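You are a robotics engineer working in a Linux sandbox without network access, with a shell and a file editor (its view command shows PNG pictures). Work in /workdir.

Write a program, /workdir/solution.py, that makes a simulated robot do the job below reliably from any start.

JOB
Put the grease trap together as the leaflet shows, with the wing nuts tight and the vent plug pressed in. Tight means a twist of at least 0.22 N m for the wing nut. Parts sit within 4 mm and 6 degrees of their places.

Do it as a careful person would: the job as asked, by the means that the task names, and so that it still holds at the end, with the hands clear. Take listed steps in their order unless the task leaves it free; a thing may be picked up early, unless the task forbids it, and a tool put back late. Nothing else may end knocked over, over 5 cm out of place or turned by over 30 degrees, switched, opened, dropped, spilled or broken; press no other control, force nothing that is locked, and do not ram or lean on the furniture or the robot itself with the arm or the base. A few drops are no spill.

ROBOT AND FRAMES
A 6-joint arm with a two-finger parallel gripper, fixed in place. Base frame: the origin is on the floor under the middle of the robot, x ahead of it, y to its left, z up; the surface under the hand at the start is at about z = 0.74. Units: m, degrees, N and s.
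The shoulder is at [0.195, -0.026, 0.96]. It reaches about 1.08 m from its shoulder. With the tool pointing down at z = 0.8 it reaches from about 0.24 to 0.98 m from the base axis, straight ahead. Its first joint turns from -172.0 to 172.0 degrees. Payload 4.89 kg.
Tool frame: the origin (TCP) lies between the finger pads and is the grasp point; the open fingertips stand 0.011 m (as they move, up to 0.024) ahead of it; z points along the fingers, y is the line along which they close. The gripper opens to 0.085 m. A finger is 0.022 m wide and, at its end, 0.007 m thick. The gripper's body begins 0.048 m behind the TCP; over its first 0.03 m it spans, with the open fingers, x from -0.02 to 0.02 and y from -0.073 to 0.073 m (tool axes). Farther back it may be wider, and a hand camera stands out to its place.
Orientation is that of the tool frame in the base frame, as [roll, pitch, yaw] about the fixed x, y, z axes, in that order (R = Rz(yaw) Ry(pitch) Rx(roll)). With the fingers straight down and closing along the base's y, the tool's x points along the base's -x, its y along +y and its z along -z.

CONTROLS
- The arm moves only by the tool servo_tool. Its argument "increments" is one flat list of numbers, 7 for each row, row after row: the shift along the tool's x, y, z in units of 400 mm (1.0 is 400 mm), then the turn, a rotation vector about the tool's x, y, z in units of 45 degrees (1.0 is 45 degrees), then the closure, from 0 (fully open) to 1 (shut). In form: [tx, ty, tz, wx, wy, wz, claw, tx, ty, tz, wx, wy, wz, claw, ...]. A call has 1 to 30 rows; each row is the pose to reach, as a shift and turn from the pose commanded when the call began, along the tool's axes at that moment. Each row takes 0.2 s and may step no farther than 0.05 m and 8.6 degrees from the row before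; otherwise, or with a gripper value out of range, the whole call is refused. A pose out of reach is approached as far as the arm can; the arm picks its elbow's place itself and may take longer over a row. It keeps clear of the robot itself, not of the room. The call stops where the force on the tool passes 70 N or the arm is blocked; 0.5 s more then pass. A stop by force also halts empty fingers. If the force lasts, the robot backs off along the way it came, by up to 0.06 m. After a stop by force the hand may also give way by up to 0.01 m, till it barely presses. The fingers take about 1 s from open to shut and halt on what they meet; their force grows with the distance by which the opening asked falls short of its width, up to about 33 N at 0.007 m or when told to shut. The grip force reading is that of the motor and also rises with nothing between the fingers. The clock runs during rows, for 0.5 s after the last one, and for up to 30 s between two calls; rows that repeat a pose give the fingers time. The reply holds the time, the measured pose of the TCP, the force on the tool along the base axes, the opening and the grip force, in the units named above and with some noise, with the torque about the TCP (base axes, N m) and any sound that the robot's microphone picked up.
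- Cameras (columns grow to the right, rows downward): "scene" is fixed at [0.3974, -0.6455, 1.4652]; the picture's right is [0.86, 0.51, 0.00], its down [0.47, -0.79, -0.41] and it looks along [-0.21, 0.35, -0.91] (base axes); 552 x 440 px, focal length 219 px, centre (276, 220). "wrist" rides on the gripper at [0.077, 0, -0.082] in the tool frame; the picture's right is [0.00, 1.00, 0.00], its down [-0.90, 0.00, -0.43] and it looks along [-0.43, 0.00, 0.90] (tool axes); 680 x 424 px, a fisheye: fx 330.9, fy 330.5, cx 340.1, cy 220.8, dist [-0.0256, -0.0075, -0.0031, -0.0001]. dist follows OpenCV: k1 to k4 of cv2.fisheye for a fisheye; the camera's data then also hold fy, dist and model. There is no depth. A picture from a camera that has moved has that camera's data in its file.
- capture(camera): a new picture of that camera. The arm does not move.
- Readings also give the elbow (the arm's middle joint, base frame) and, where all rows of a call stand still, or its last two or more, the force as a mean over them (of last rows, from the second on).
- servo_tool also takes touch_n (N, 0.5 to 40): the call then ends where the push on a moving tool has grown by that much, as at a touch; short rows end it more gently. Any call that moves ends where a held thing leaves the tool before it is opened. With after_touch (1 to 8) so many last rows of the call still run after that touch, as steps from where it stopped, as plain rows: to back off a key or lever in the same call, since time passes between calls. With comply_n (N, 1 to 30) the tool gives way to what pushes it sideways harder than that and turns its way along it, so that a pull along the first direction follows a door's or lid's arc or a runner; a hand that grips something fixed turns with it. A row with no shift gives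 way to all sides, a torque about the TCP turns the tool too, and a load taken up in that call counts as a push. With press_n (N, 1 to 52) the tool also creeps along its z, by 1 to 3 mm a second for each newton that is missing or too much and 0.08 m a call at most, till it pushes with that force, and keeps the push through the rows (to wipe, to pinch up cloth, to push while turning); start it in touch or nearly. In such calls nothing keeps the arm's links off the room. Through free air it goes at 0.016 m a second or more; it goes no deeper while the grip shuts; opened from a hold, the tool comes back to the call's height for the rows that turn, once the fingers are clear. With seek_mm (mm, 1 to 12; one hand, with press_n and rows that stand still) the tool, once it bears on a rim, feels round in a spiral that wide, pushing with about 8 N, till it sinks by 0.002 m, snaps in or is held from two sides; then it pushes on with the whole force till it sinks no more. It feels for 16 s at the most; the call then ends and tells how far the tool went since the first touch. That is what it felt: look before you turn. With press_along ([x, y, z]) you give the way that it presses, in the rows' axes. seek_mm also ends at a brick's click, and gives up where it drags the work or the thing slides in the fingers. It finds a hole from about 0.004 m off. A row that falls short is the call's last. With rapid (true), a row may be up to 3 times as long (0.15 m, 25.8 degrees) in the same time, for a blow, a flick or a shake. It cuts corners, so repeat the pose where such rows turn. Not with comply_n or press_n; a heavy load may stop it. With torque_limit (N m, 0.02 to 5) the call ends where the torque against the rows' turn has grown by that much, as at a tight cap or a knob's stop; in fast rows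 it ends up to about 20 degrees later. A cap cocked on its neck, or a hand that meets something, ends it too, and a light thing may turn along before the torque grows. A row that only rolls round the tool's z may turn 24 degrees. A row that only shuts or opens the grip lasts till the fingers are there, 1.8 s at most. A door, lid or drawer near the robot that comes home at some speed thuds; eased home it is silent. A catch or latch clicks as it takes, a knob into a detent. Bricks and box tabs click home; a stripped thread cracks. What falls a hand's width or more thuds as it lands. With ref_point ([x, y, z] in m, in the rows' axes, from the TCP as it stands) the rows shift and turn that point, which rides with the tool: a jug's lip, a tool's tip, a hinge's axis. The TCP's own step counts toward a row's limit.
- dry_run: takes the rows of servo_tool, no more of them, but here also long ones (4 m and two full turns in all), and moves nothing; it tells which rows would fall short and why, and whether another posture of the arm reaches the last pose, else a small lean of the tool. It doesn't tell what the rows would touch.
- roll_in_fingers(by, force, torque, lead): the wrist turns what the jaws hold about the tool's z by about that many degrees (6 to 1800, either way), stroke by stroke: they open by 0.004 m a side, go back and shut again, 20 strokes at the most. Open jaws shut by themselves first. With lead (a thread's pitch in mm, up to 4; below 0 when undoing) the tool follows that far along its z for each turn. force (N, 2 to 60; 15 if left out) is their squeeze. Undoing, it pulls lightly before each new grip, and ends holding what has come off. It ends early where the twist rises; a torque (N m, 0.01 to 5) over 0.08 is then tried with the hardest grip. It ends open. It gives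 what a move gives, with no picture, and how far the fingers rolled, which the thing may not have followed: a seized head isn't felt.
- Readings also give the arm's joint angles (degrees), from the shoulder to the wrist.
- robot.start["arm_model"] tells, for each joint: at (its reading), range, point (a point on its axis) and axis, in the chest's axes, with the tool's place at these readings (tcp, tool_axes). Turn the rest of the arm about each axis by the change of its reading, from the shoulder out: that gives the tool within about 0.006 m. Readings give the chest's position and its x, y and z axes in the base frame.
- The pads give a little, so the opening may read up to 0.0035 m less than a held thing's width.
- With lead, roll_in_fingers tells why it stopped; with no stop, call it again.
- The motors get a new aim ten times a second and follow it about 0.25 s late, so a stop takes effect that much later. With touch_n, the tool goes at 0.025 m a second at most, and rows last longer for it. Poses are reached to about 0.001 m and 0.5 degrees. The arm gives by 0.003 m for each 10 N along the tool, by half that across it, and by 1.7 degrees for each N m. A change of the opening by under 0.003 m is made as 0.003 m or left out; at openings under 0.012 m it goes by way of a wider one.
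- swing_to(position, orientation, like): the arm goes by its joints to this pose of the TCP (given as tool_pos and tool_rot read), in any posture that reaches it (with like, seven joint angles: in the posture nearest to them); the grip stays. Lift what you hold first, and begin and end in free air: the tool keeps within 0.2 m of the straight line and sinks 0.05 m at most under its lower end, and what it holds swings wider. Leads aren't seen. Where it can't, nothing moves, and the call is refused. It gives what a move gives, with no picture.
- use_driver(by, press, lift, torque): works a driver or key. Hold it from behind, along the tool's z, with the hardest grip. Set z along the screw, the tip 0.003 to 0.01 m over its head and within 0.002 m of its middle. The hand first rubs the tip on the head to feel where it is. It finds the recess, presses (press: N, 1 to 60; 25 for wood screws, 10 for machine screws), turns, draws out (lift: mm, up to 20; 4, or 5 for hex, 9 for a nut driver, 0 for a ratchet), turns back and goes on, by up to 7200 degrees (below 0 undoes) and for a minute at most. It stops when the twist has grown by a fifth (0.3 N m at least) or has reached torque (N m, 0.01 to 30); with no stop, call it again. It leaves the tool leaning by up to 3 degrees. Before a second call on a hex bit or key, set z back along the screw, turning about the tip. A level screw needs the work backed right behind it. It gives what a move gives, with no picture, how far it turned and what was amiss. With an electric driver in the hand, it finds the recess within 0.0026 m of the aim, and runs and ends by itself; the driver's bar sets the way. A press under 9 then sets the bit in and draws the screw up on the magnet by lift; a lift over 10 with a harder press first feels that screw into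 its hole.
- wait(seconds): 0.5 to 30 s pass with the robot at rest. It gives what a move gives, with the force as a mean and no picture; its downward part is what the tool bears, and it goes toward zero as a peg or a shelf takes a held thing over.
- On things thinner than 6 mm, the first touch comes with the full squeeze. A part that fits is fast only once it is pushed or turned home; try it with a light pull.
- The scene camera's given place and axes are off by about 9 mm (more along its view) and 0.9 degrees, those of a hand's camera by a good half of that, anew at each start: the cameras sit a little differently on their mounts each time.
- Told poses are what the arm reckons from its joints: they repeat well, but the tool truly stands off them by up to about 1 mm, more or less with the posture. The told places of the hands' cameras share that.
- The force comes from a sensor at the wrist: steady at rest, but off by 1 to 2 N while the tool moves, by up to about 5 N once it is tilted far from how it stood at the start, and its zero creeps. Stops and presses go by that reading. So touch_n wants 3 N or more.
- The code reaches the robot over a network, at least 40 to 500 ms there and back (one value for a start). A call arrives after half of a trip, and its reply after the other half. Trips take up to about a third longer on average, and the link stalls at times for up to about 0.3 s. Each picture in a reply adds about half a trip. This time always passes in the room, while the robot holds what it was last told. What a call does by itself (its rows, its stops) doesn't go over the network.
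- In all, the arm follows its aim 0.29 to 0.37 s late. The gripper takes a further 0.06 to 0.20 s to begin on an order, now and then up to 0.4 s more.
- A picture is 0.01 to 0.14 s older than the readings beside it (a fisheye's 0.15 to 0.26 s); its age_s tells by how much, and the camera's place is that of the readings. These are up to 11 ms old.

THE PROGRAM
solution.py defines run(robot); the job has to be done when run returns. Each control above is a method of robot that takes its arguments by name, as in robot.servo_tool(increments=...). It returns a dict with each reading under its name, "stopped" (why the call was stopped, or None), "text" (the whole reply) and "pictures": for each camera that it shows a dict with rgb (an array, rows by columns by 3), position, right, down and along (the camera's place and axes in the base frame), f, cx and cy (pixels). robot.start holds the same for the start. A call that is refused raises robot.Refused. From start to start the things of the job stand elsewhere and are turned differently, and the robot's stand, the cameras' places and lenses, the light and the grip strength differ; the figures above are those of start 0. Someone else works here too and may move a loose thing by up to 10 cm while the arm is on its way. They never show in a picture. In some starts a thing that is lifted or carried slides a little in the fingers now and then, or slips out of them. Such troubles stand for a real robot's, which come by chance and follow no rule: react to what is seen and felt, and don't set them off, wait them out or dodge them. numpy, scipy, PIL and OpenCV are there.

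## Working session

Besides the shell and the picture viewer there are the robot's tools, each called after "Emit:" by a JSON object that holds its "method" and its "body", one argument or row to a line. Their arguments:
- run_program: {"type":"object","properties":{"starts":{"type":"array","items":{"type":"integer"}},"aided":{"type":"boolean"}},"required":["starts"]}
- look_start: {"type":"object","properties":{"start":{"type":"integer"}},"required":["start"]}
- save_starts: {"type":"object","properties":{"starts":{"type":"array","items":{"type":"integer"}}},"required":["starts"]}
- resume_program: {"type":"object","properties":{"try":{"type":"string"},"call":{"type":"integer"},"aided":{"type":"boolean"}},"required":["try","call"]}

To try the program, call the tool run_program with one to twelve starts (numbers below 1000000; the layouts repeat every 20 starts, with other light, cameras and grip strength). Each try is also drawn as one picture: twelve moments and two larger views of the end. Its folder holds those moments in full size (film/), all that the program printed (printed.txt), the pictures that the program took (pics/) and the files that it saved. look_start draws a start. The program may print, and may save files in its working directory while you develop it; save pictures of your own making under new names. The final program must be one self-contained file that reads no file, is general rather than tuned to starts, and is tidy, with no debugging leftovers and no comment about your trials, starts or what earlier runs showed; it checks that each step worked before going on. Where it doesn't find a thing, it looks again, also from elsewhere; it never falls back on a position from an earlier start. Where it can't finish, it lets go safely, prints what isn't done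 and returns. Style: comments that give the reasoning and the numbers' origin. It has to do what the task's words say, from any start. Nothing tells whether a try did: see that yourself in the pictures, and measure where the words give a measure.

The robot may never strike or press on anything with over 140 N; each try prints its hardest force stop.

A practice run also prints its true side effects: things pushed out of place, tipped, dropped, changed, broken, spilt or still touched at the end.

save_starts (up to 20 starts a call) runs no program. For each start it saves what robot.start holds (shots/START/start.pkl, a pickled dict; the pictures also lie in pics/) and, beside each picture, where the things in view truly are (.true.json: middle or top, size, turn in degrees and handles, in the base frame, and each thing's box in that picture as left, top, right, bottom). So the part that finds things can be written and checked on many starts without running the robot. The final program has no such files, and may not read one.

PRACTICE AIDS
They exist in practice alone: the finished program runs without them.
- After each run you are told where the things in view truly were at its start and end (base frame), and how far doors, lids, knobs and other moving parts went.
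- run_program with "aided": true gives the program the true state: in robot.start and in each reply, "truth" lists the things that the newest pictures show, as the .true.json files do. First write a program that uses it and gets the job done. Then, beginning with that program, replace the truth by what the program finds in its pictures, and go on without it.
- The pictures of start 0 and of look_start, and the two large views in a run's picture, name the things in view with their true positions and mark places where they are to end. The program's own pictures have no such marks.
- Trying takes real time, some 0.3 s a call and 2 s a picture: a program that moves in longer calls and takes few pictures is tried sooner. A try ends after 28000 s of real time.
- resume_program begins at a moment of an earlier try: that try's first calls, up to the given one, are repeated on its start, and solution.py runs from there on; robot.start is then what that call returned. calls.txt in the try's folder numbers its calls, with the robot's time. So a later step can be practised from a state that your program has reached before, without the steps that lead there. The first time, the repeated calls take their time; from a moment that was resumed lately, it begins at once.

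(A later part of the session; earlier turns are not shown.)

Emit:
{"method": "run_program", "body": {
  "starts": [436,437,438,439,440,441,442,443,444,445,446,447]
}}

```text
start 436: the program ran to its end; ended at 1126 s after 399 calls; force stops 0; side effects: none; picture: runs/038_start436/film.png
truly, at the start (base frame, m): grease trap tank middle [0.473, -0.542, 0.806], turned -138.0 degrees; blue baffle middle [0.391, -0.849, 0.791], turned -46.0 degrees; yellow baffle middle [0.308, -0.763, 0.791], turned -46.0 degrees; green baffle middle [0.35, -0.806, 0.791], turned -46.0 degrees; strainer basket middle [0.267, -0.684, 0.789], turned -136.0 degrees; skimming cup middle [0.191, -0.757, 0.776], turned -136.0 degrees; inlet pipe middle [0.294, -0.922, 0.771], turned -136.0 degrees; outlet pipe middle [0.235, -0.86, 0.786], turned -136.0 degrees; trap lid middle [0.859, -0.346, 0.771], turned -68.0 degrees; wing nut middle [0.436, -0.311, 0.751], turned 78.0 degrees; wing nut middle [0.633, -0.378, 0.754], turned -135.0 degrees; wing nut middle [0.675, -0.421, 0.754], turned -135.0 degrees; wing nut middle [0.718, -0.463, 0.754], turned -135.0 degrees; vent plug middle [0.76, -0.506, 0.758], turned -135.0 degrees; grease trap parts tray middle [0.732, -0.364, 0.748], turned -135.0 degrees
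truly, at the end (base frame, m): grease trap tank middle [0.472, -0.542, 0.806], turned -138.0 degrees; trap lid middle [0.471, -0.542, 0.871], turned -138.0 degrees; wing nut middle [0.607, -0.485, 0.867], turned -177.0 degrees; wing nut middle [0.338, -0.598, 0.867], turned -23.0 degrees; wing nut middle [0.543, -0.414, 0.867], turned 9.0 degrees; wing nut middle [0.402, -0.67, 0.867], turned 155.0 degrees; vent plug middle [0.408, -0.599, 0.867], turned 132.0 degrees; grease trap parts tray middle [0.279, -0.798, 0.752], turned -136.0 degrees; grease trap leaflet middle [0.751, -0.739, 0.873], turned -137.0 degrees
The grease trap is put together.

start 437: the program ran to its end; ended at 1140 s after 417 calls; force stops 0; side effects: none; picture: runs/038_start437/film.png
truly, at the start (base frame, m): grease trap tank middle [0.464, 0.538, 0.806], turned 65.0 degrees; blue baffle middle [0.79, 0.428, 0.791], turned 40.0 degrees; yellow baffle middle [0.697, 0.352, 0.791], turned 40.0 degrees; green baffle middle [0.743, 0.39, 0.791], turned 40.0 degrees; strainer basket middle [0.616, 0.316, 0.789], turned -50.0 degrees; skimming cup middle [0.683, 0.236, 0.776], turned -50.0 degrees; inlet pipe middle [0.855, 0.326, 0.771], turned -50.0 degrees; outlet pipe middle [0.789, 0.272, 0.786], turned -50.0 degrees; trap lid middle [0.202, 0.853, 0.771], turned 68.0 degrees; wing nut middle [0.191, 0.601, 0.751], turned 65.0 degrees; wing nut middle [0.308, 0.704, 0.754], turned -45.0 degrees; wing nut middle [0.35, 0.746, 0.754], turned -45.0 degrees; wing nut middle [0.392, 0.788, 0.754], turned -45.0 degrees; vent plug middle [0.435, 0.831, 0.758], turned -45.0 degrees
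truly, at the end (base frame, m): grease trap tank middle [0.463, 0.538, 0.806], turned 65.0 degrees; trap lid middle [0.464, 0.539, 0.871], turned 65.0 degrees; wing nut middle [0.448, 0.393, 0.867], turned 94.0 degrees; wing nut middle [0.479, 0.683, 0.867], turned -92.0 degrees; wing nut middle [0.566, 0.642, 0.867], turned -94.0 degrees; wing nut middle [0.361, 0.434, 0.867], turned 88.0 degrees; vent plug middle [0.5, 0.615, 0.867], turned -40.0 degrees; grease trap leaflet middle [0.675, 0.845, 0.873], turned -45.0 degrees; grease trap parts tray middle [0.293, 0.803, 0.748], turned -45.0 degrees
Trouble: the arm was stopped: stopped in row 5: the held thing left the tool; the commanded pose is now the measured one.
The grease trap is put together.

start 438: the program ran to its end; ended at 1124 s after 399 calls; force stops 0; side effects: none; picture: runs/038_start438/film.png
truly, at the start (base frame, m): grease trap tank middle [0.642, -0.249, 0.806], turned -177.0 degrees; blue baffle middle [0.752, -0.477, 0.791], turned -3.0 degrees; yellow baffle middle [0.632, -0.472, 0.791], turned -3.0 degrees; green baffle middle [0.692, -0.474, 0.791], turned -3.0 degrees; strainer basket middle [0.548, -0.443, 0.789], turned -93.0 degrees; skimming cup middle [0.544, -0.548, 0.776], turned -93.0 degrees; inlet pipe middle [0.731, -0.596, 0.771], turned -93.0 degrees; outlet pipe middle [0.647, -0.592, 0.786], turned -93.0 degrees; trap lid middle [0.71, 0.182, 0.771], turned -26.0 degrees; wing nut middle [0.463, -0.048, 0.751], turned 164.0 degrees; vent plug middle [0.795, -0.019, 0.758], turned -90.0 degrees
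truly, at the end (base frame, m): grease trap tank middle [0.642, -0.25, 0.806], turned -177.0 degrees; trap lid middle [0.641, -0.251, 0.871], turned -177.0 degrees; wing nut middle [0.502, -0.209, 0.867], turned 178.0 degrees; wing nut middle [0.782, -0.29, 0.867], turned 24.0 degrees; wing nut middle [0.777, -0.195, 0.867], turned 32.0 degrees; wing nut middle [0.507, -0.305, 0.867], turned -4.0 degrees; vent plug middle [0.556, -0.256, 0.867], turned -72.0 degrees; grease trap parts tray middle [0.635, -0.517, 0.752], turned -93.0 degrees; grease trap parts tray middle [0.675, 0.06, 0.748], turned -90.0 degrees; grease trap leaflet middle [0.954, -0.315, 0.873], turned -93.0 degrees
The grease trap is put together.

start 439: the program ran to its end; ended at 1696 s after 570 calls; force stops 0; side effects: none; picture: runs/038_start439/film.png
truly, at the start (base frame, m): grease trap tank middle [0.723, 0.06, 0.806], turned 174.0 degrees; blue baffle middle [0.811, -0.249, 0.791], turned -4.0 degrees; yellow baffle middle [0.691, -0.241, 0.791], turned -4.0 degrees; green baffle middle [0.751, -0.245, 0.791], turned -4.0 degrees; strainer basket middle [0.608, -0.211, 0.789], turned -94.0 degrees; skimming cup middle [0.601, -0.316, 0.776], turned -94.0 degrees; inlet pipe middle [0.788, -0.368, 0.771], turned -94.0 degrees; outlet pipe middle [0.703, -0.363, 0.786], turned -94.0 degrees; trap lid middle [0.692, 0.412, 0.771], turned 161.0 degrees; wing nut middle [0.496, 0.093, 0.751], turned 8.0 degrees; wing nut middle [0.625, 0.239, 0.754], turned -92.0 degrees; wing nut middle [0.685, 0.236, 0.754], turned -92.0 degrees; wing nut middle [0.745, 0.234, 0.754], turned -92.0 degrees; vent plug middle [0.805, 0.233, 0.758], turned -92.0 degrees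; grease trap parts tray middle [0.693, -0.287, 0.752], turned -94.0 degrees
truly, at the end (base frame, m): grease trap tank middle [0.723, 0.06, 0.806], turned 174.0 degrees; trap lid middle [0.723, 0.061, 0.871], turned 174.0 degrees; wing nut middle [0.865, 0.094, 0.867], turned 48.0 degrees; wing nut middle [0.856, -0.001, 0.867], turned -134.0 degrees; wing nut middle [0.591, 0.122, 0.867], turned 50.0 degrees; wing nut middle [0.581, 0.026, 0.867], turned 47.0 degrees; vent plug middle [0.638, 0.07, 0.867], turned -110.0 degrees; grease trap parts tray middle [0.688, 0.316, 0.748], turned -92.0 degrees; grease trap leaflet middle [0.995, -0.015, 0.873], turned -90.0 degrees; grease trap parts tray middle [0.693, -0.287, 0.752], turned -94.0 degrees
Trouble: the yellow baffle has slid in the fingers.
Trouble: the lid couldn't be made out from near by.
Trouble: the lid couldn't be made out from near by.
Trouble: the arm was stopped: stopped in row 6: the held thing left the tool; the commanded pose is now the measured one.
The grease trap is put together.

start 440: the program ran to its end; ended at 1357 s after 442 calls; force stops 0; side effects: none; picture: runs/038_start440/film.png
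truly, at the start (base frame, m): grease trap tank middle [0.356, -0.631, 0.806], turned -137.0 degrees; blue baffle middle [0.22, -0.901, 0.791], turned -51.0 degrees; yellow baffle middle [0.144, -0.808, 0.791], turned -51.0 degrees; green baffle middle [0.182, -0.854, 0.791], turned -51.0 degrees; strainer basket middle [0.109, -0.726, 0.789], turned -141.0 degrees; skimming cup middle [0.028, -0.793, 0.776], turned -141.0 degrees; inlet pipe middle [0.118, -0.965, 0.771], turned -141.0 degrees; outlet pipe middle [0.064, -0.9, 0.786], turned -141.0 degrees; trap lid middle [0.696, -0.358, 0.771], turned 12.0 degrees; wing nut middle [0.352, -0.459, 0.751], turned 45.0 degrees; wing nut middle [0.487, -0.44, 0.754], turned -133.0 degrees; vent plug middle [0.618, -0.563, 0.758], turned -133.0 degrees
truly, at the end (base frame, m): grease trap tank middle [0.355, -0.63, 0.806], turned -136.0 degrees; trap lid middle [0.355, -0.63, 0.871], turned -136.0 degrees; wing nut middle [0.288, -0.76, 0.867], turned -25.0 degrees; wing nut middle [0.488, -0.57, 0.867], turned -28.0 degrees; wing nut middle [0.222, -0.691, 0.867], turned -25.0 degrees; wing nut middle [0.422, -0.501, 0.867], turned -20.0 degrees; vent plug middle [0.294, -0.689, 0.867], turned 150.0 degrees; grease trap parts tray middle [0.112, -0.84, 0.752], turned -141.0 degrees; grease trap leaflet middle [0.634, -0.806, 0.873], turned -136.0 degrees
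The grease trap is put together.

start 441: the program ran to its end; ended at 1225 s after 443 calls; force stops 0; side effects: none; picture: runs/038_start441/film.png
truly, at the start (base frame, m): grease trap tank middle [0.389, -0.623, 0.806], turned 133.0 degrees; blue baffle middle [0.23, -0.854, 0.791], turned -38.0 degrees; yellow baffle middle [0.135, -0.781, 0.791], turned -38.0 degrees; green baffle middle [0.182, -0.818, 0.791], turned -38.0 degrees; strainer basket middle [0.083, -0.709, 0.789], turned -128.0 degrees; skimming cup middle [0.019, -0.792, 0.776], turned -128.0 degrees; inlet pipe middle [0.144, -0.94, 0.771], turned -128.0 degrees; outlet pipe middle [0.077, -0.888, 0.786], turned -128.0 degrees; trap lid middle [0.683, -0.343, 0.771], turned 164.0 degrees; wing nut middle [0.36, -0.448, 0.751], turned -37.0 degrees; wing nut middle [0.461, -0.419, 0.754], turned -136.0 degrees; wing nut middle [0.503, -0.462, 0.754], turned -136.0 degrees; wing nut middle [0.544, -0.506, 0.754], turned -136.0 degrees; vent plug middle [0.586, -0.549, 0.758], turned -137.0 degrees; grease trap parts tray middle [0.111, -0.82, 0.752], turned -128.0 degrees
truly, at the end (base frame, m): grease trap tank middle [0.385, -0.624, 0.806], turned 132.0 degrees; trap lid middle [0.385, -0.625, 0.871], turned 132.0 degrees; wing nut middle [0.442, -0.758, 0.867], turned -23.0 degrees; wing nut middle [0.328, -0.489, 0.867], turned -26.0 degrees; wing nut middle [0.513, -0.694, 0.867], turned -22.0 degrees; wing nut middle [0.257, -0.553, 0.867], turned -28.0 degrees; vent plug middle [0.328, -0.562, 0.867], turned -125.0 degrees; grease trap parts tray middle [0.561, -0.407, 0.748], turned -136.0 degrees; grease trap leaflet middle [0.607, -0.808, 0.873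], turned -136.0 degrees; grease trap parts tray middle [0.111, -0.82, 0.752], turned -128.0 degrees
The grease trap is put together.

start 442: the program ran to its end; ended at 1217 s after 428 calls; force stops 0; side effects: none; picture: runs/038_start442/film.png
truly, at the start (base frame, m): grease trap tank middle [0.528, 0.494, 0.806], turned 51.0 degrees; blue baffle middle [0.842, 0.399, 0.791], turned 47.0 degrees; yellow baffle middle [0.76, 0.311, 0.791], turned 47.0 degrees; green baffle middle [0.801, 0.355, 0.791], turned 47.0 degrees; strainer basket middle [0.684, 0.266, 0.789], turned -43.0 degrees; skimming cup middle [0.761, 0.194, 0.776], turned -43.0 degrees; inlet pipe middle [0.919, 0.307, 0.771], turned -43.0 degrees; outlet pipe middle [0.862, 0.244, 0.786], turned -43.0 degrees; trap lid middle [0.316, 0.838, 0.771], turned -156.0 degrees; wing nut middle [0.359, 0.507, 0.751], turned 83.0 degrees; wing nut middle [0.368, 0.621, 0.754], turned -45.0 degrees; wing nut middle [0.411, 0.663, 0.754], turned -45.0 degrees; wing nut middle [0.453, 0.706, 0.754], turned -45.0 degrees; vent plug middle [0.495, 0.748, 0.758], turned -45.0 degrees; grease trap parts tray middle [0.796, 0.284, 0.752], turned -43.0 degrees
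truly, at the end (base frame, m): grease trap tank middle [0.527, 0.495, 0.806], turned 51.0 degrees; trap lid middle [0.527, 0.495, 0.871], turned 51.0 degrees; wing nut middle [0.403, 0.418, 0.867], turned -105.0 degrees; wing nut middle [0.652, 0.571, 0.867], turned -109.0 degrees; wing nut middle [0.577, 0.632, 0.867], turned -76.0 degrees; wing nut middle [0.478, 0.357, 0.867], turned -100.0 degrees; vent plug middle [0.58, 0.561, 0.867], turned -26.0 degrees; grease trap leaflet middle [0.847, 0.661, 0.873], turned -43.0 degrees; grease trap parts tray middle [0.354, 0.719, 0.748], turned -45.0 degrees; grease trap parts tray middle [0.796, 0.284, 0.752], turned -43.0 degrees
Trouble: the fingers met something on the way down to the wing nut.
The grease trap is put together.

start 443: the program ran to its end; ended at 1329 s after 449 calls; force stops 0; side effects: none; picture: runs/038_start443/film.png
truly, at the start (base frame, m): grease trap tank middle [0.696, 0.004, 0.806], turned -87.0 degrees; blue baffle middle [0.84, -0.265, 0.791], turned 0.0 degrees; yellow baffle middle [0.72, -0.265, 0.791], turned 0.0 degrees; green baffle middle [0.78, -0.265, 0.791], turned 0.0 degrees; strainer basket middle [0.635, -0.24, 0.789], turned -90.0 degrees; skimming cup middle [0.635, -0.345, 0.776], turned -90.0 degrees; inlet pipe middle [0.825, -0.385, 0.771], turned -90.0 degrees; outlet pipe middle [0.74, -0.385, 0.786], turned -90.0 degrees; trap lid middle [0.593, 0.388, 0.77], turned 171.0 degrees; wing nut middle [0.581, 0.252, 0.754], turned -90.0 degrees; wing nut middle [0.641, 0.252, 0.754], turned -90.0 degrees; wing nut middle [0.701, 0.252, 0.754], turned -90.0 degrees; wing nut middle [0.761, 0.252, 0.754], turned -90.0 degrees; vent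 plug middle [0.821, 0.252, 0.758], turned -90.0 degrees
truly, at the end (base frame, m): grease trap tank middle [0.693, 0.003, 0.806], turned -89.0 degrees; trap lid middle [0.692, 0.001, 0.871], turned -89.0 degrees; wing nut middle [0.743, -0.134, 0.867], turned -160.0 degrees; wing nut middle [0.647, -0.136, 0.867], turned 12.0 degrees; wing nut middle [0.643, 0.14, 0.867], turned 57.0 degrees; wing nut middle [0.738, 0.142, 0.867], turned 55.0 degrees; vent plug middle [0.693, -0.084, 0.867], turned 166.0 degrees; grease trap parts tray middle [0.725, -0.31, 0.752], turned -90.0 degrees; grease trap leaflet middle [1.017, -0.046, 0.873], turned -93.0 degrees
Trouble: the green baffle has slid in the fingers.
Trouble: the arm was stopped: stopped in row 5: the held thing left the tool; the commanded pose is now the measured one.
The grease trap is put together.

start 444: the program ran to its end; ended at 1413 s after 433 calls; force stops 0; side effects: none; picture: runs/038_start444/film.png
truly, at the start (base frame, m): grease trap tank middle [0.586, -0.274, 0.806], turned -5.0 degrees; blue baffle middle [0.719, -0.481, 0.791], turned 23.0 degrees; yellow baffle middle [0.608, -0.528, 0.791], turned 23.0 degrees; green baffle middle [0.663, -0.504, 0.791], turned 23.0 degrees; strainer basket middle [0.52, -0.538, 0.789], turned -67.0 degrees; skimming cup middle [0.561, -0.634, 0.776], turned -67.0 degrees; inlet pipe middle [0.752, -0.597, 0.771], turned -67.0 degrees; outlet pipe middle [0.673, -0.63, 0.786], turned -67.0 degrees; trap lid middle [0.569, 0.139, 0.771], turned 32.0 degrees; wing nut middle [0.524, -0.072, 0.754], turned -149.0 degrees; wing nut middle [0.589, -0.013, 0.754], turned -69.0 degrees; wing nut middle [0.645, 0.008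, 0.754], turned -69.0 degrees; wing nut middle [0.701, 0.03, 0.754], turned -69.0 degrees; vent plug middle [0.757, 0.051, 0.758], turned -69.0 degrees
truly, at the end (base frame, m): grease trap tank middle [0.586, -0.274, 0.806], turned -5.0 degrees; trap lid middle [0.587, -0.274, 0.871], turned -5.0 degrees; wing nut middle [0.453, -0.214, 0.867], turned 19.0 degrees; wing nut middle [0.445, -0.31, 0.867], turned -6.0 degrees; wing nut middle [0.72, -0.333, 0.867], turned 16.0 degrees; wing nut middle [0.728, -0.238, 0.867], turned 19.0 degrees; vent plug middle [0.672, -0.281, 0.867], turned -74.0 degrees; grease trap leaflet middle [0.958, -0.239, 0.873], turned -93.0 degrees; grease trap parts tray middle [0.63, -0.567, 0.752], turned -67.0 degrees
Trouble: the fingers met something on the way down to the wing nut.
The grease trap is put together.

start 445: the program ran to its end; ended at 1235 s after 439 calls; force stops 0; side effects: none; picture: runs/038_start445/film.png
truly, at the start (base frame, m): grease trap tank middle [0.646, -0.116, 0.806], turned 173.0 degrees; blue baffle middle [0.809, -0.357, 0.791], turned -2.0 degrees; yellow baffle middle [0.689, -0.353, 0.791], turned -2.0 degrees; green baffle middle [0.749, -0.355, 0.791], turned -2.0 degrees; strainer basket middle [0.605, -0.325, 0.789], turned -92.0 degrees; skimming cup middle [0.601, -0.43, 0.776], turned -92.0 degrees; inlet pipe middle [0.79, -0.477, 0.771], turned -92.0 degrees; outlet pipe middle [0.705, -0.473, 0.786], turned -92.0 degrees; trap lid middle [0.695, 0.346, 0.771], turned 67.0 degrees; wing nut middle [0.558, 0.048, 0.751], turned -116.0 degrees; wing nut middle [0.665, 0.13, 0.754], turned -90.0 degrees; wing nut middle [0.725, 0.13, 0.754], turned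 -90.0 degrees; wing nut middle [0.785, 0.13, 0.754], turned -90.0 degrees; vent plug middle [0.845, 0.13, 0.758], turned -90.0 degrees; grease trap parts tray middle [0.693, -0.398, 0.752], turned -92.0 degrees
truly, at the end (base frame, m): grease trap tank middle [0.646, -0.116, 0.806], turned 173.0 degrees; trap lid middle [0.647, -0.117, 0.871], turned 174.0 degrees; wing nut middle [0.777, -0.18, 0.867], turned 16.0 degrees; wing nut middle [0.503, -0.148, 0.867], turned 18.0 degrees; wing nut middle [0.788, -0.085, 0.867], turned 48.0 degrees; wing nut middle [0.514, -0.053, 0.867], turned -168.0 degrees; vent plug middle [0.562, -0.108, 0.867], turned -96.0 degrees; grease trap parts tray middle [0.693, -0.398, 0.752], turned -92.0 degrees; grease trap parts tray middle [0.726, 0.21, 0.748], turned -90.0 degrees
The grease trap is put together.

start 446: the program ran to its end; ended at 1209 s after 408 calls; force stops 0; side effects: none; picture: runs/038_start446/film.png
truly, at the start (base frame, m): grease trap tank middle [0.456, 0.483, 0.806], turned 40.0 degrees; blue baffle middle [0.707, 0.372, 0.791], turned 51.0 degrees; yellow baffle middle [0.631, 0.279, 0.791], turned 51.0 degrees; green baffle middle [0.669, 0.325, 0.791], turned 51.0 degrees; strainer basket middle [0.557, 0.229, 0.789], turned -39.0 degrees; skimming cup middle [0.639, 0.163, 0.776], turned -39.0 degrees; inlet pipe middle [0.79, 0.284, 0.771], turned -39.0 degrees; outlet pipe middle [0.736, 0.219, 0.786], turned -39.0 degrees; trap lid middle [0.296, 0.835, 0.768], turned 42.0 degrees; wing nut middle [0.235, 0.382, 0.751], turned -144.0 degrees; wing nut middle [0.283, 0.641, 0.754], turned -47.0 degrees; wing nut middle [0.327, 0.681, 0.754], turned -47.0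 degrees; wing nut middle [0.371, 0.722, 0.754], turned -47.0 degrees; vent plug middle [0.415, 0.763, 0.758], turned -47.0 degrees; grease trap parts tray middle [0.669, 0.254, 0.752], turned -39.0 degrees; grease trap leaflet middle [0.743, 0.637, 0.873], turned -44.0 degrees
truly, at the end (base frame, m): grease trap tank middle [0.456, 0.482, 0.806], turned 40.0 degrees; trap lid middle [0.456, 0.482, 0.871], turned 40.0 degrees; wing nut middle [0.319, 0.43, 0.867], turned -88.0 degrees; wing nut middle [0.593, 0.533, 0.867], turned -87.0 degrees; wing nut middle [0.531, 0.607, 0.867], turned -92.0 degrees; wing nut middle [0.381, 0.356, 0.867], turned -81.0 degrees; vent plug middle [0.522, 0.537, 0.867], turned -67.0 degrees; grease trap leaflet middle [0.743, 0.637, 0.873], turned -44.0 degrees; grease trap parts tray middle [0.669, 0.254, 0.752], turned -39.0 degrees; grease trap parts tray middle [0.272, 0.74, 0.748], turned -47.0 degrees
The grease trap is put together.

start 447: the program ran to its end; ended at 1123 s after 417 calls; force stops 0; side effects: none; picture: runs/038_start447/film.png
truly, at the start (base frame, m): grease trap tank middle [0.656, -0.209, 0.806], turned -26.0 degrees; blue baffle middle [0.795, -0.472, 0.791], turned 11.0 degrees; yellow baffle middle [0.678, -0.495, 0.791], turned 11.0 degrees; green baffle middle [0.737, -0.484, 0.791], turned 11.0 degrees; strainer basket middle [0.59, -0.487, 0.789], turned -79.0 degrees; skimming cup middle [0.61, -0.59, 0.776], turned -79.0 degrees; inlet pipe middle [0.804, -0.592, 0.771], turned -79.0 degrees; outlet pipe middle [0.721, -0.609, 0.786], turned -79.0 degrees; trap lid middle [0.785, 0.187, 0.771], turned 19.0 degrees; wing nut middle [0.465, 0.012, 0.751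], turned 29.0 degrees; wing nut middle [0.665, 0.03, 0.754], turned -90.0 degrees; wing nut middle [0.725, 0.03, 0.754], turned -90.0 degrees; wing nut middle [0.785, 0.03, 0.754], turned -90.0 degrees; vent plug middle [0.845, 0.03, 0.758], turned -90.0 degrees
truly, at the end (base frame, m): grease trap tank middle [0.656, -0.208, 0.806], turned -26.0 degrees; trap lid middle [0.657, -0.209, 0.871], turned -26.0 degrees; wing nut middle [0.552, -0.105, 0.867], turned 26.0 degrees; wing nut middle [0.759, -0.311, 0.867], turned 24.0 degrees; wing nut middle [0.801, -0.225, 0.867], turned 26.0 degrees; wing nut middle [0.51, -0.192, 0.867], turned 30.0 degrees; vent plug middle [0.733, -0.245, 0.867], turned -104.0 degrees; grease trap leaflet middle [1.022, -0.172, 0.873], turned -91.0 degrees; grease trap parts tray middle [0.691, -0.538, 0.752], turned -79.0 degrees; grease trap parts tray middle [0.725, 0.11, 0.748], turned -90.0 degrees
Trouble: the green baffle has slid in the fingers.
The grease trap is put together.
```

```bash
cd /workdir/dev; cat inside.py; python3 inside.py '../runs/038_start*'; ls ../runs/038_start439; head -c 1500 ../runs/038_start439/calls.txt; ls ../runs/038_start439/pics | wc -l
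```

```text
import sys,glob,cv2,numpy as np
ims=[]
for d in sorted(glob.glob(sys.argv[1])):
    fs=sorted(glob.glob(d+'/pics/*_wrist.png'))
    # last picture that shows much orange
    def orange(f):
        h=cv2.cvtColor(cv2.imread(f),cv2.COLOR_BGR2HSV)
        return ((h[...,0]>5)&(h[...,0]<16)&(h[...,1]>150)&(h[...,2]>50)).sum()
    last=[f for f in fs if orange(f)>450]
    import json
    # the lid's look: camera highest among the last few
    f=last[-1]
    cand=[g for g in last if json.load(open(g[:-3]+'json'))['position'][2]>1.05]
    f=cand[-1] if cand else f
    im=cv2.resize(cv2.imread(f),(510,318),interpolation=cv2.INTER_AREA)
    cv2.putText(im,d[-3:]+' '+f.split('/')[-1][:3],(2,14),0,0.55,(0,255,255),1); ims.append(im)
while len(ims)%3: ims.append(np.zeros_like(ims[0]))
cv2.imwrite('/workdir/v/a.png',np.vstack([np.hstack(ims[i:i+3]) for i in range(0,len(ims),3)]))
calls.txt
film
film.png
pics
printed.txt
solution.py
1 6.6 s servo_tool
2 6.9 s capture
3 11.5 s servo_tool
4 11.8 s capture
5 16.3 s servo_tool
6 16.6 s capture
7 20.2 s servo_tool
8 20.6 s capture
9 27.6 s servo_tool
10 27.9 s capture
11 31.6 s servo_tool
12 31.9 s capture
13 36.4 s servo_tool
14 36.7 s capture
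15 56.8 s servo_tool
16 57.1 s capture
17 63.4 s servo_tool
18 63.7 s capture
19 65.5 s servo_tool
20 69.2 s servo_tool
21 71.1 s servo_tool
22 71.4 s capture
23 74.0 s servo_tool
24 78.5 s servo_tool
25 78.8 s capture
26 81.2 s servo_tool
27 82.4 s servo_tool
28 87.4 s servo_tool
29 92.0 s servo_tool
30 94.5 s servo_tool
31 97.2 s servo_tool
32 99.3 s servo_tool
33 101.0 s servo_tool
34 101.3 s capture
35 103.9 s servo_tool
36 108.4 s servo_tool
37 108.7 s capture
38 111.2 s servo_tool
39 114.0 s servo_tool
40 115.5 s servo_tool
41 117.0 s servo_tool
42 118.8 s servo_tool
43 120.3 s servo_tool
44 121.8 s servo_tool
45 123.4 s servo_tool
46 130.3 s servo_tool
47 132.4 s servo_tool
48 134.1 s servo_tool
49 137.2 s servo_tool
50 140.2 s servo_tool
51 141.3 s servo_tool
52 147.5 s servo_tool
53 147.8 s capture
54 154.1 s servo_tool
55 154.4 s capture
56 156.2 s servo_tool
57 159.9 s servo_tool
58 161.6 s servo_tool
59 161.9 s capture
60 164.4 s servo_tool
61 169.1 s servo_tool
62 169.4 s capture
63 171.7 s servo_tool
64 174.5 s servo_tool
65 176.1 s servo_tool
66 177.6 s servo_tool
67 179.3 s servo_tool
68 180.8 s servo_tool
69 182.3 s servo_tool
70 189.3 s servo_tool
71 210.1 s servo_tool
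72 212.4 s servo_tool
73 215.3 s246
```

View /workdir/v/a.png

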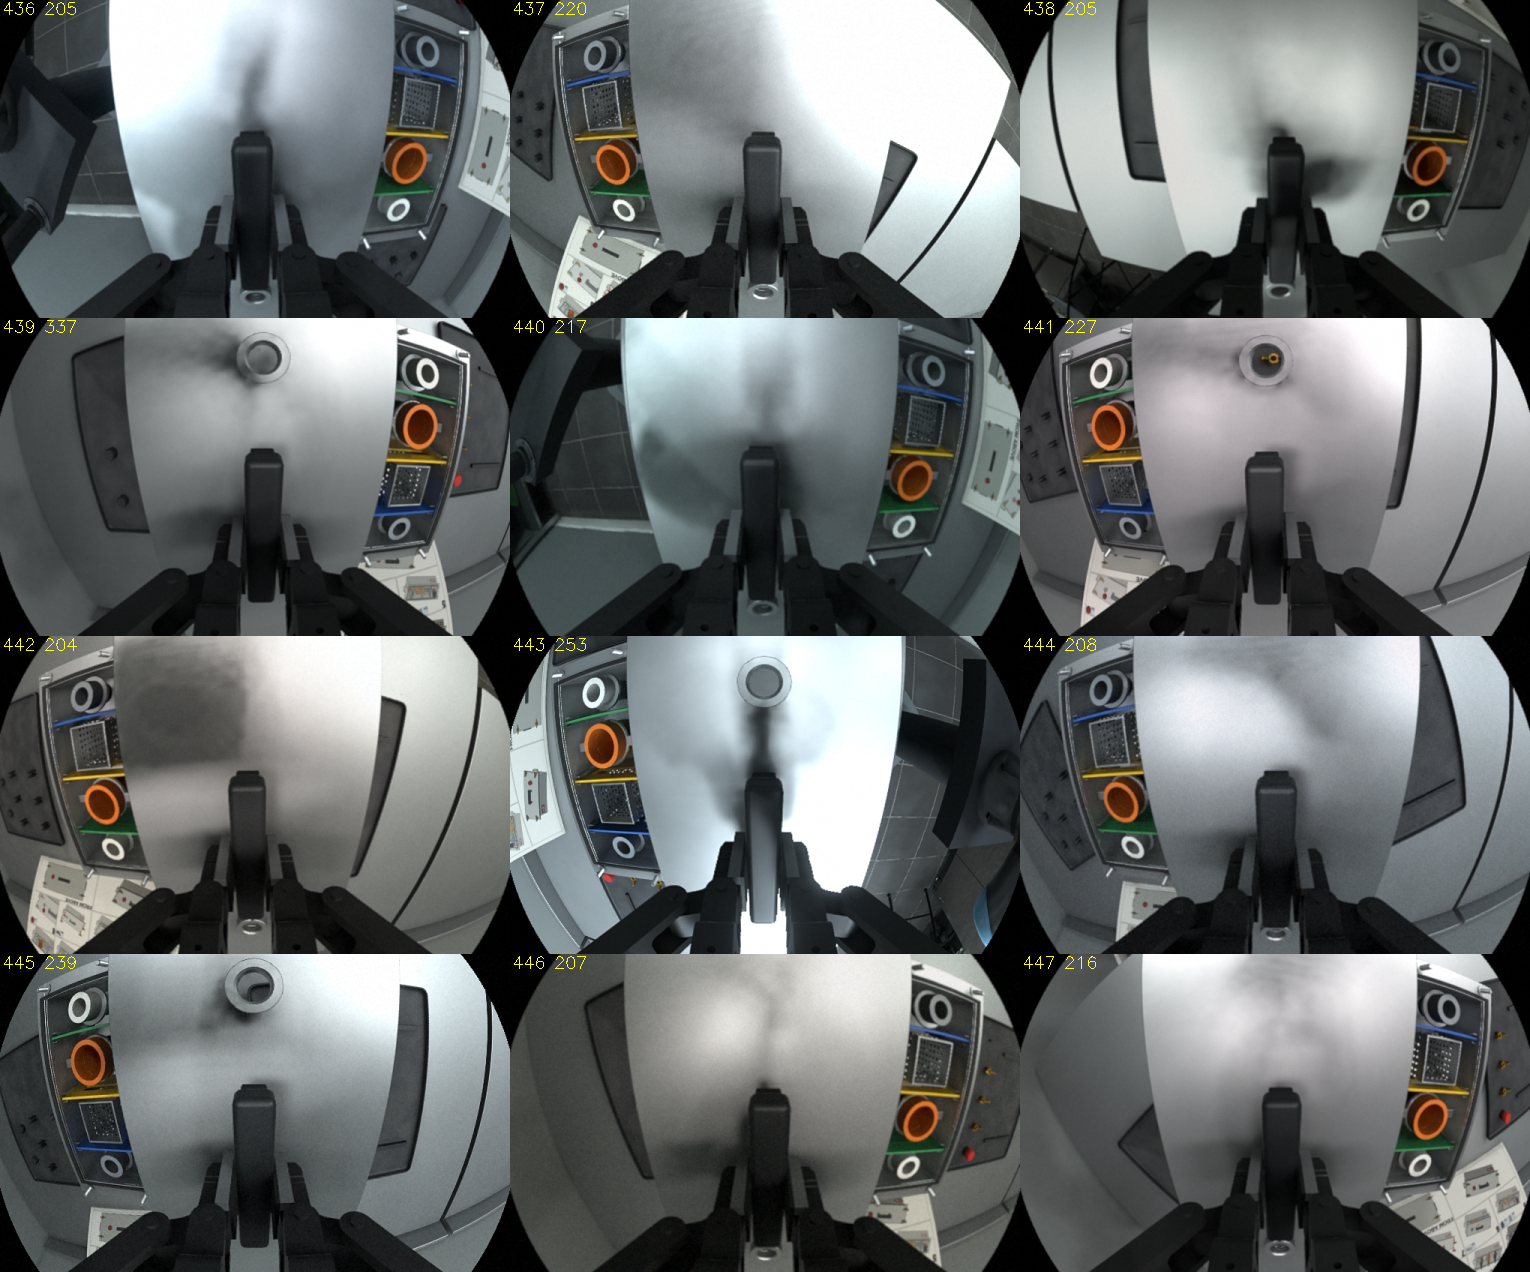

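```bash
cd /workdir/dev; cat sheet.py; python3 sheet.py ../runs/038_start439 228 300 6; ls ../runs/038_start439/pics | grep png | tr '\n' ' '
```

```text
import sys,glob,cv2,numpy as np
d=sys.argv[1]; fs=sorted(glob.glob(d+'/pics/*_wrist.png'))
a,b=(int(sys.argv[2]),int(sys.argv[3])) if len(sys.argv)>2 else (0,999)
fs=fs[a:b]
W=int(sys.argv[4]) if len(sys.argv)>4 else 8
w=1600//W; h=w*424//680
ims=[]
for f in fs:
    im=cv2.resize(cv2.imread(f),(w,h),interpolation=cv2.INTER_AREA)
    cv2.putText(im,f.split('/')[-1][:3],(2,12),0,0.45,(0,255,255),1); ims.append(im)
while len(ims)%W: ims.append(np.zeros_like(ims[0]))
cv2.imwrite('/workdir/v/a.png',np.vstack([np.hstack(ims[i:i+W]) for i in range(0,len(ims),W)]))
000_scene.png 000_wrist.png 003_wrist.png 005_wrist.png 008_wrist.png 011_wrist.png 014_wrist.png 016_wrist.png 019_wrist.png 022_wrist.png 025_wrist.png 030_wrist.png 034_wrist.png 046_wrist.png 050_wrist.png 071_wrist.png 073_wrist.png 078_wrist.png 082_wrist.png 101_wrist.png 103_wrist.png 108_wrist.png 111_wrist.png 131_wrist.png 133_wrist.png 137_wrist.png 141_wrist.png 154_wrist.png 156_wrist.png 160_wrist.png 164_wrist.png 176_wrist.png 178_wrist.png 183_wrist.png 186_wrist.png 198_wrist.png 200_wrist.png 205_wrist.png 208_wrist.png 220_wrist.png 222_wrist.png 225_wrist.png 227_wrist.png 229_wrist.png 231_wrist.png 233_wrist.png 235_wrist.png 238_wrist.png 240_wrist.png 242_wrist.png 244_wrist.png 246_wrist.png 248_wrist.png 251_wrist.png 253_wrist.png 255_wrist.png 257_wrist.png 259_wrist.png 261_wrist.png 264_wrist.png 266_wrist.png 268_wrist.png 271_wrist.png 273_wrist.png 276_wrist.png 278_wrist.png 280_wrist.png 282_wrist.png 284_wrist.png 286_wrist.png 288_wrist.png 291_wrist.png 293_wrist.png 295_wrist.png 297_wrist.png 299_wrist.png 301_wrist.png 303_wrist.png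 306_wrist.png 308_wrist.png 310_wrist.png 312_wrist.png 314_wrist.png 316_wrist.png 318_wrist.png 322_wrist.png 324_wrist.png 326_wrist.png 328_wrist.png 330_wrist.png 334_wrist.png 337_wrist.png 349_wrist.png 351_wrist.png 353_wrist.png 357_wrist.png 361_wrist.png 365_wrist.png 410_wrist.png 412_wrist.png 414_wrist.png 418_wrist.png 421_wrist.png 465_wrist.png 467_wrist.png 470_wrist.png 474_wrist.png 478_wrist.png 519_wrist.png 521_wrist.png 525_wrist.png 529_wrist.png 535_wrist.png 537_wrist.png 555_wrist.png 557_wrist.png 559_wrist.png 563_wrist.png 567_wrist.png 608_wrist.png 610_wrist.png 614_wrist.png 617_wrist.png Traceback (most recent call last):
  File "/workdir/dev/sheet.py", line 12, in <module>
    cv2.imwrite('/workdir/v/a.png',np.vstack([np.hstack(ims[i:i+W]) for i in range(0,len(ims),W)]))
                                   ~~~~~~~~~^^^^^^^^^^^^^^^^^^^^^^^^^^^^^^^^^^^^^^^^^^^^^^^^^^^^^^
    return _nx.concatenate(arrs, 0, dtype=dtype, casting=casting)
           ~~~~~~~~~~~~~~~^^^^^^^^^^^^^^^^^^^^^^^^^^^^^^^^^^^^^^^
ValueError: need at least one array to concatenate
```

View /workdir/v/a.png

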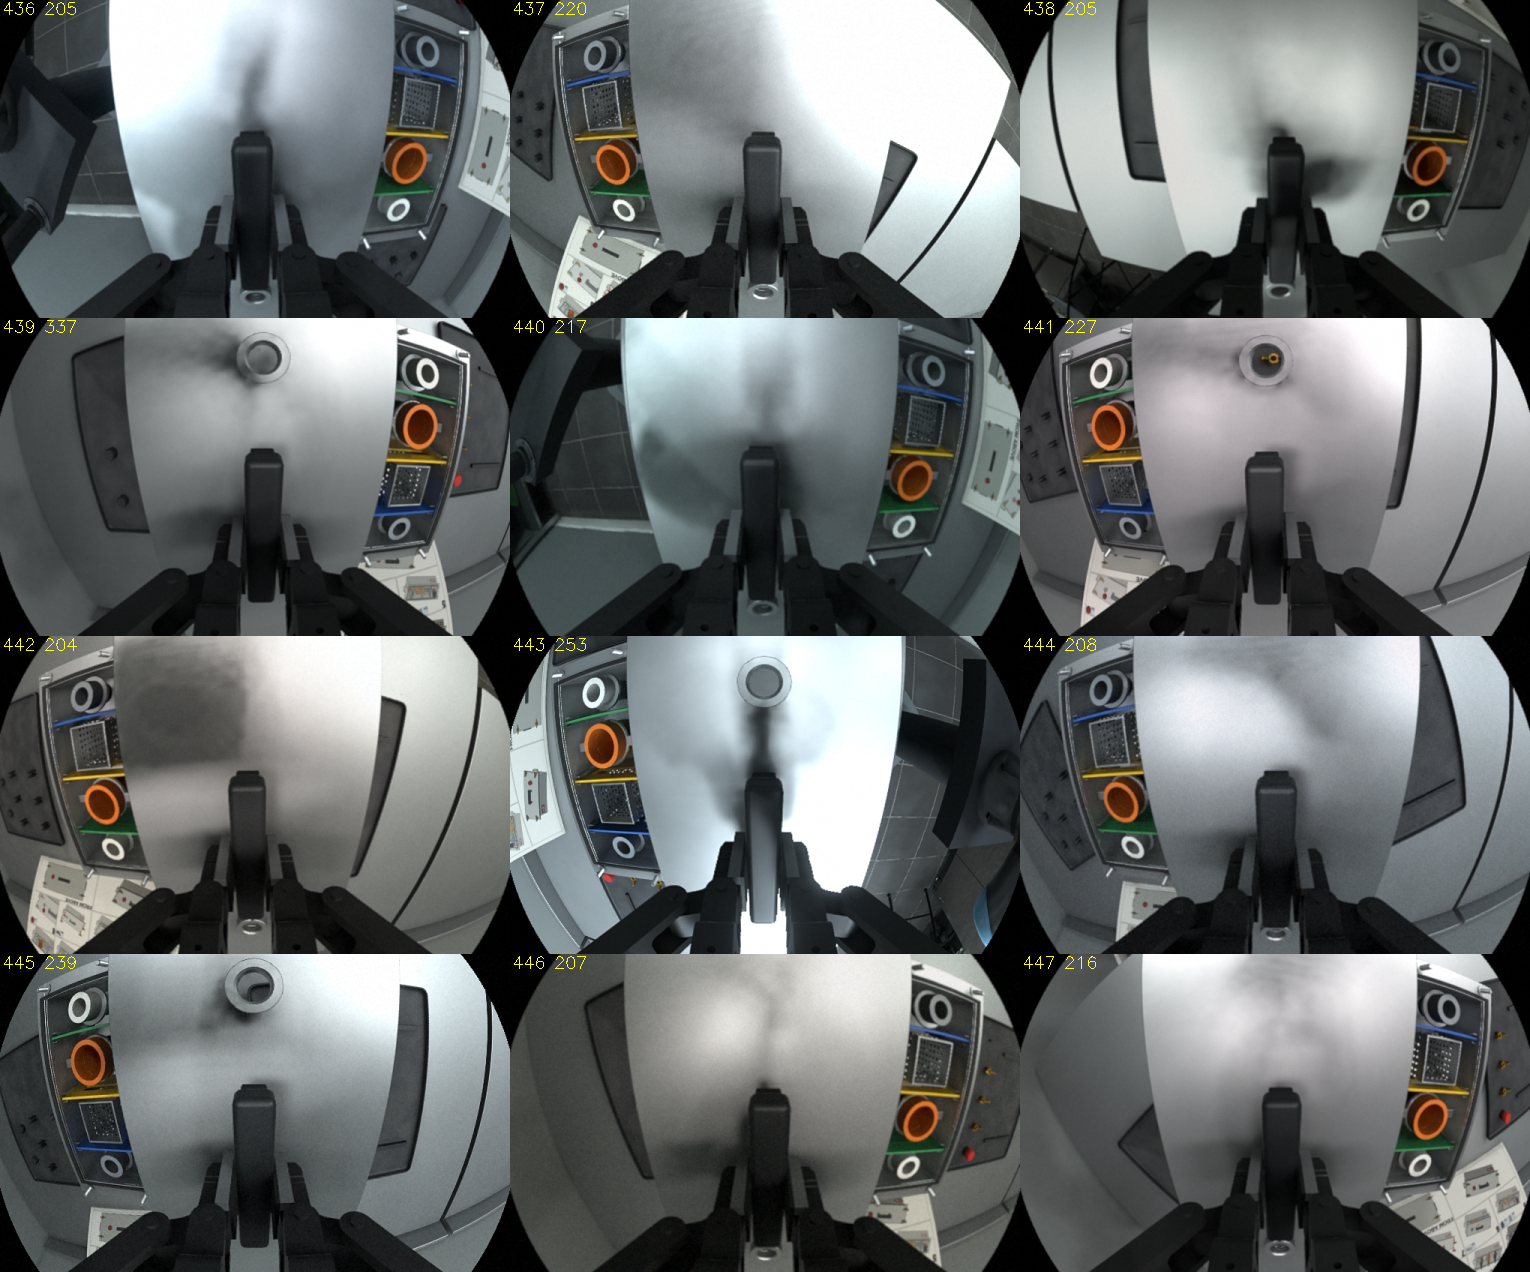

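```bash
cd /workdir/dev; python3 sheet.py ../runs/038_start439 38 50 3; cp ../v/a.png ../v/b.png;  python3 sheet.py ../runs/038_start439 80 92 3
```

```text
(no output)
```

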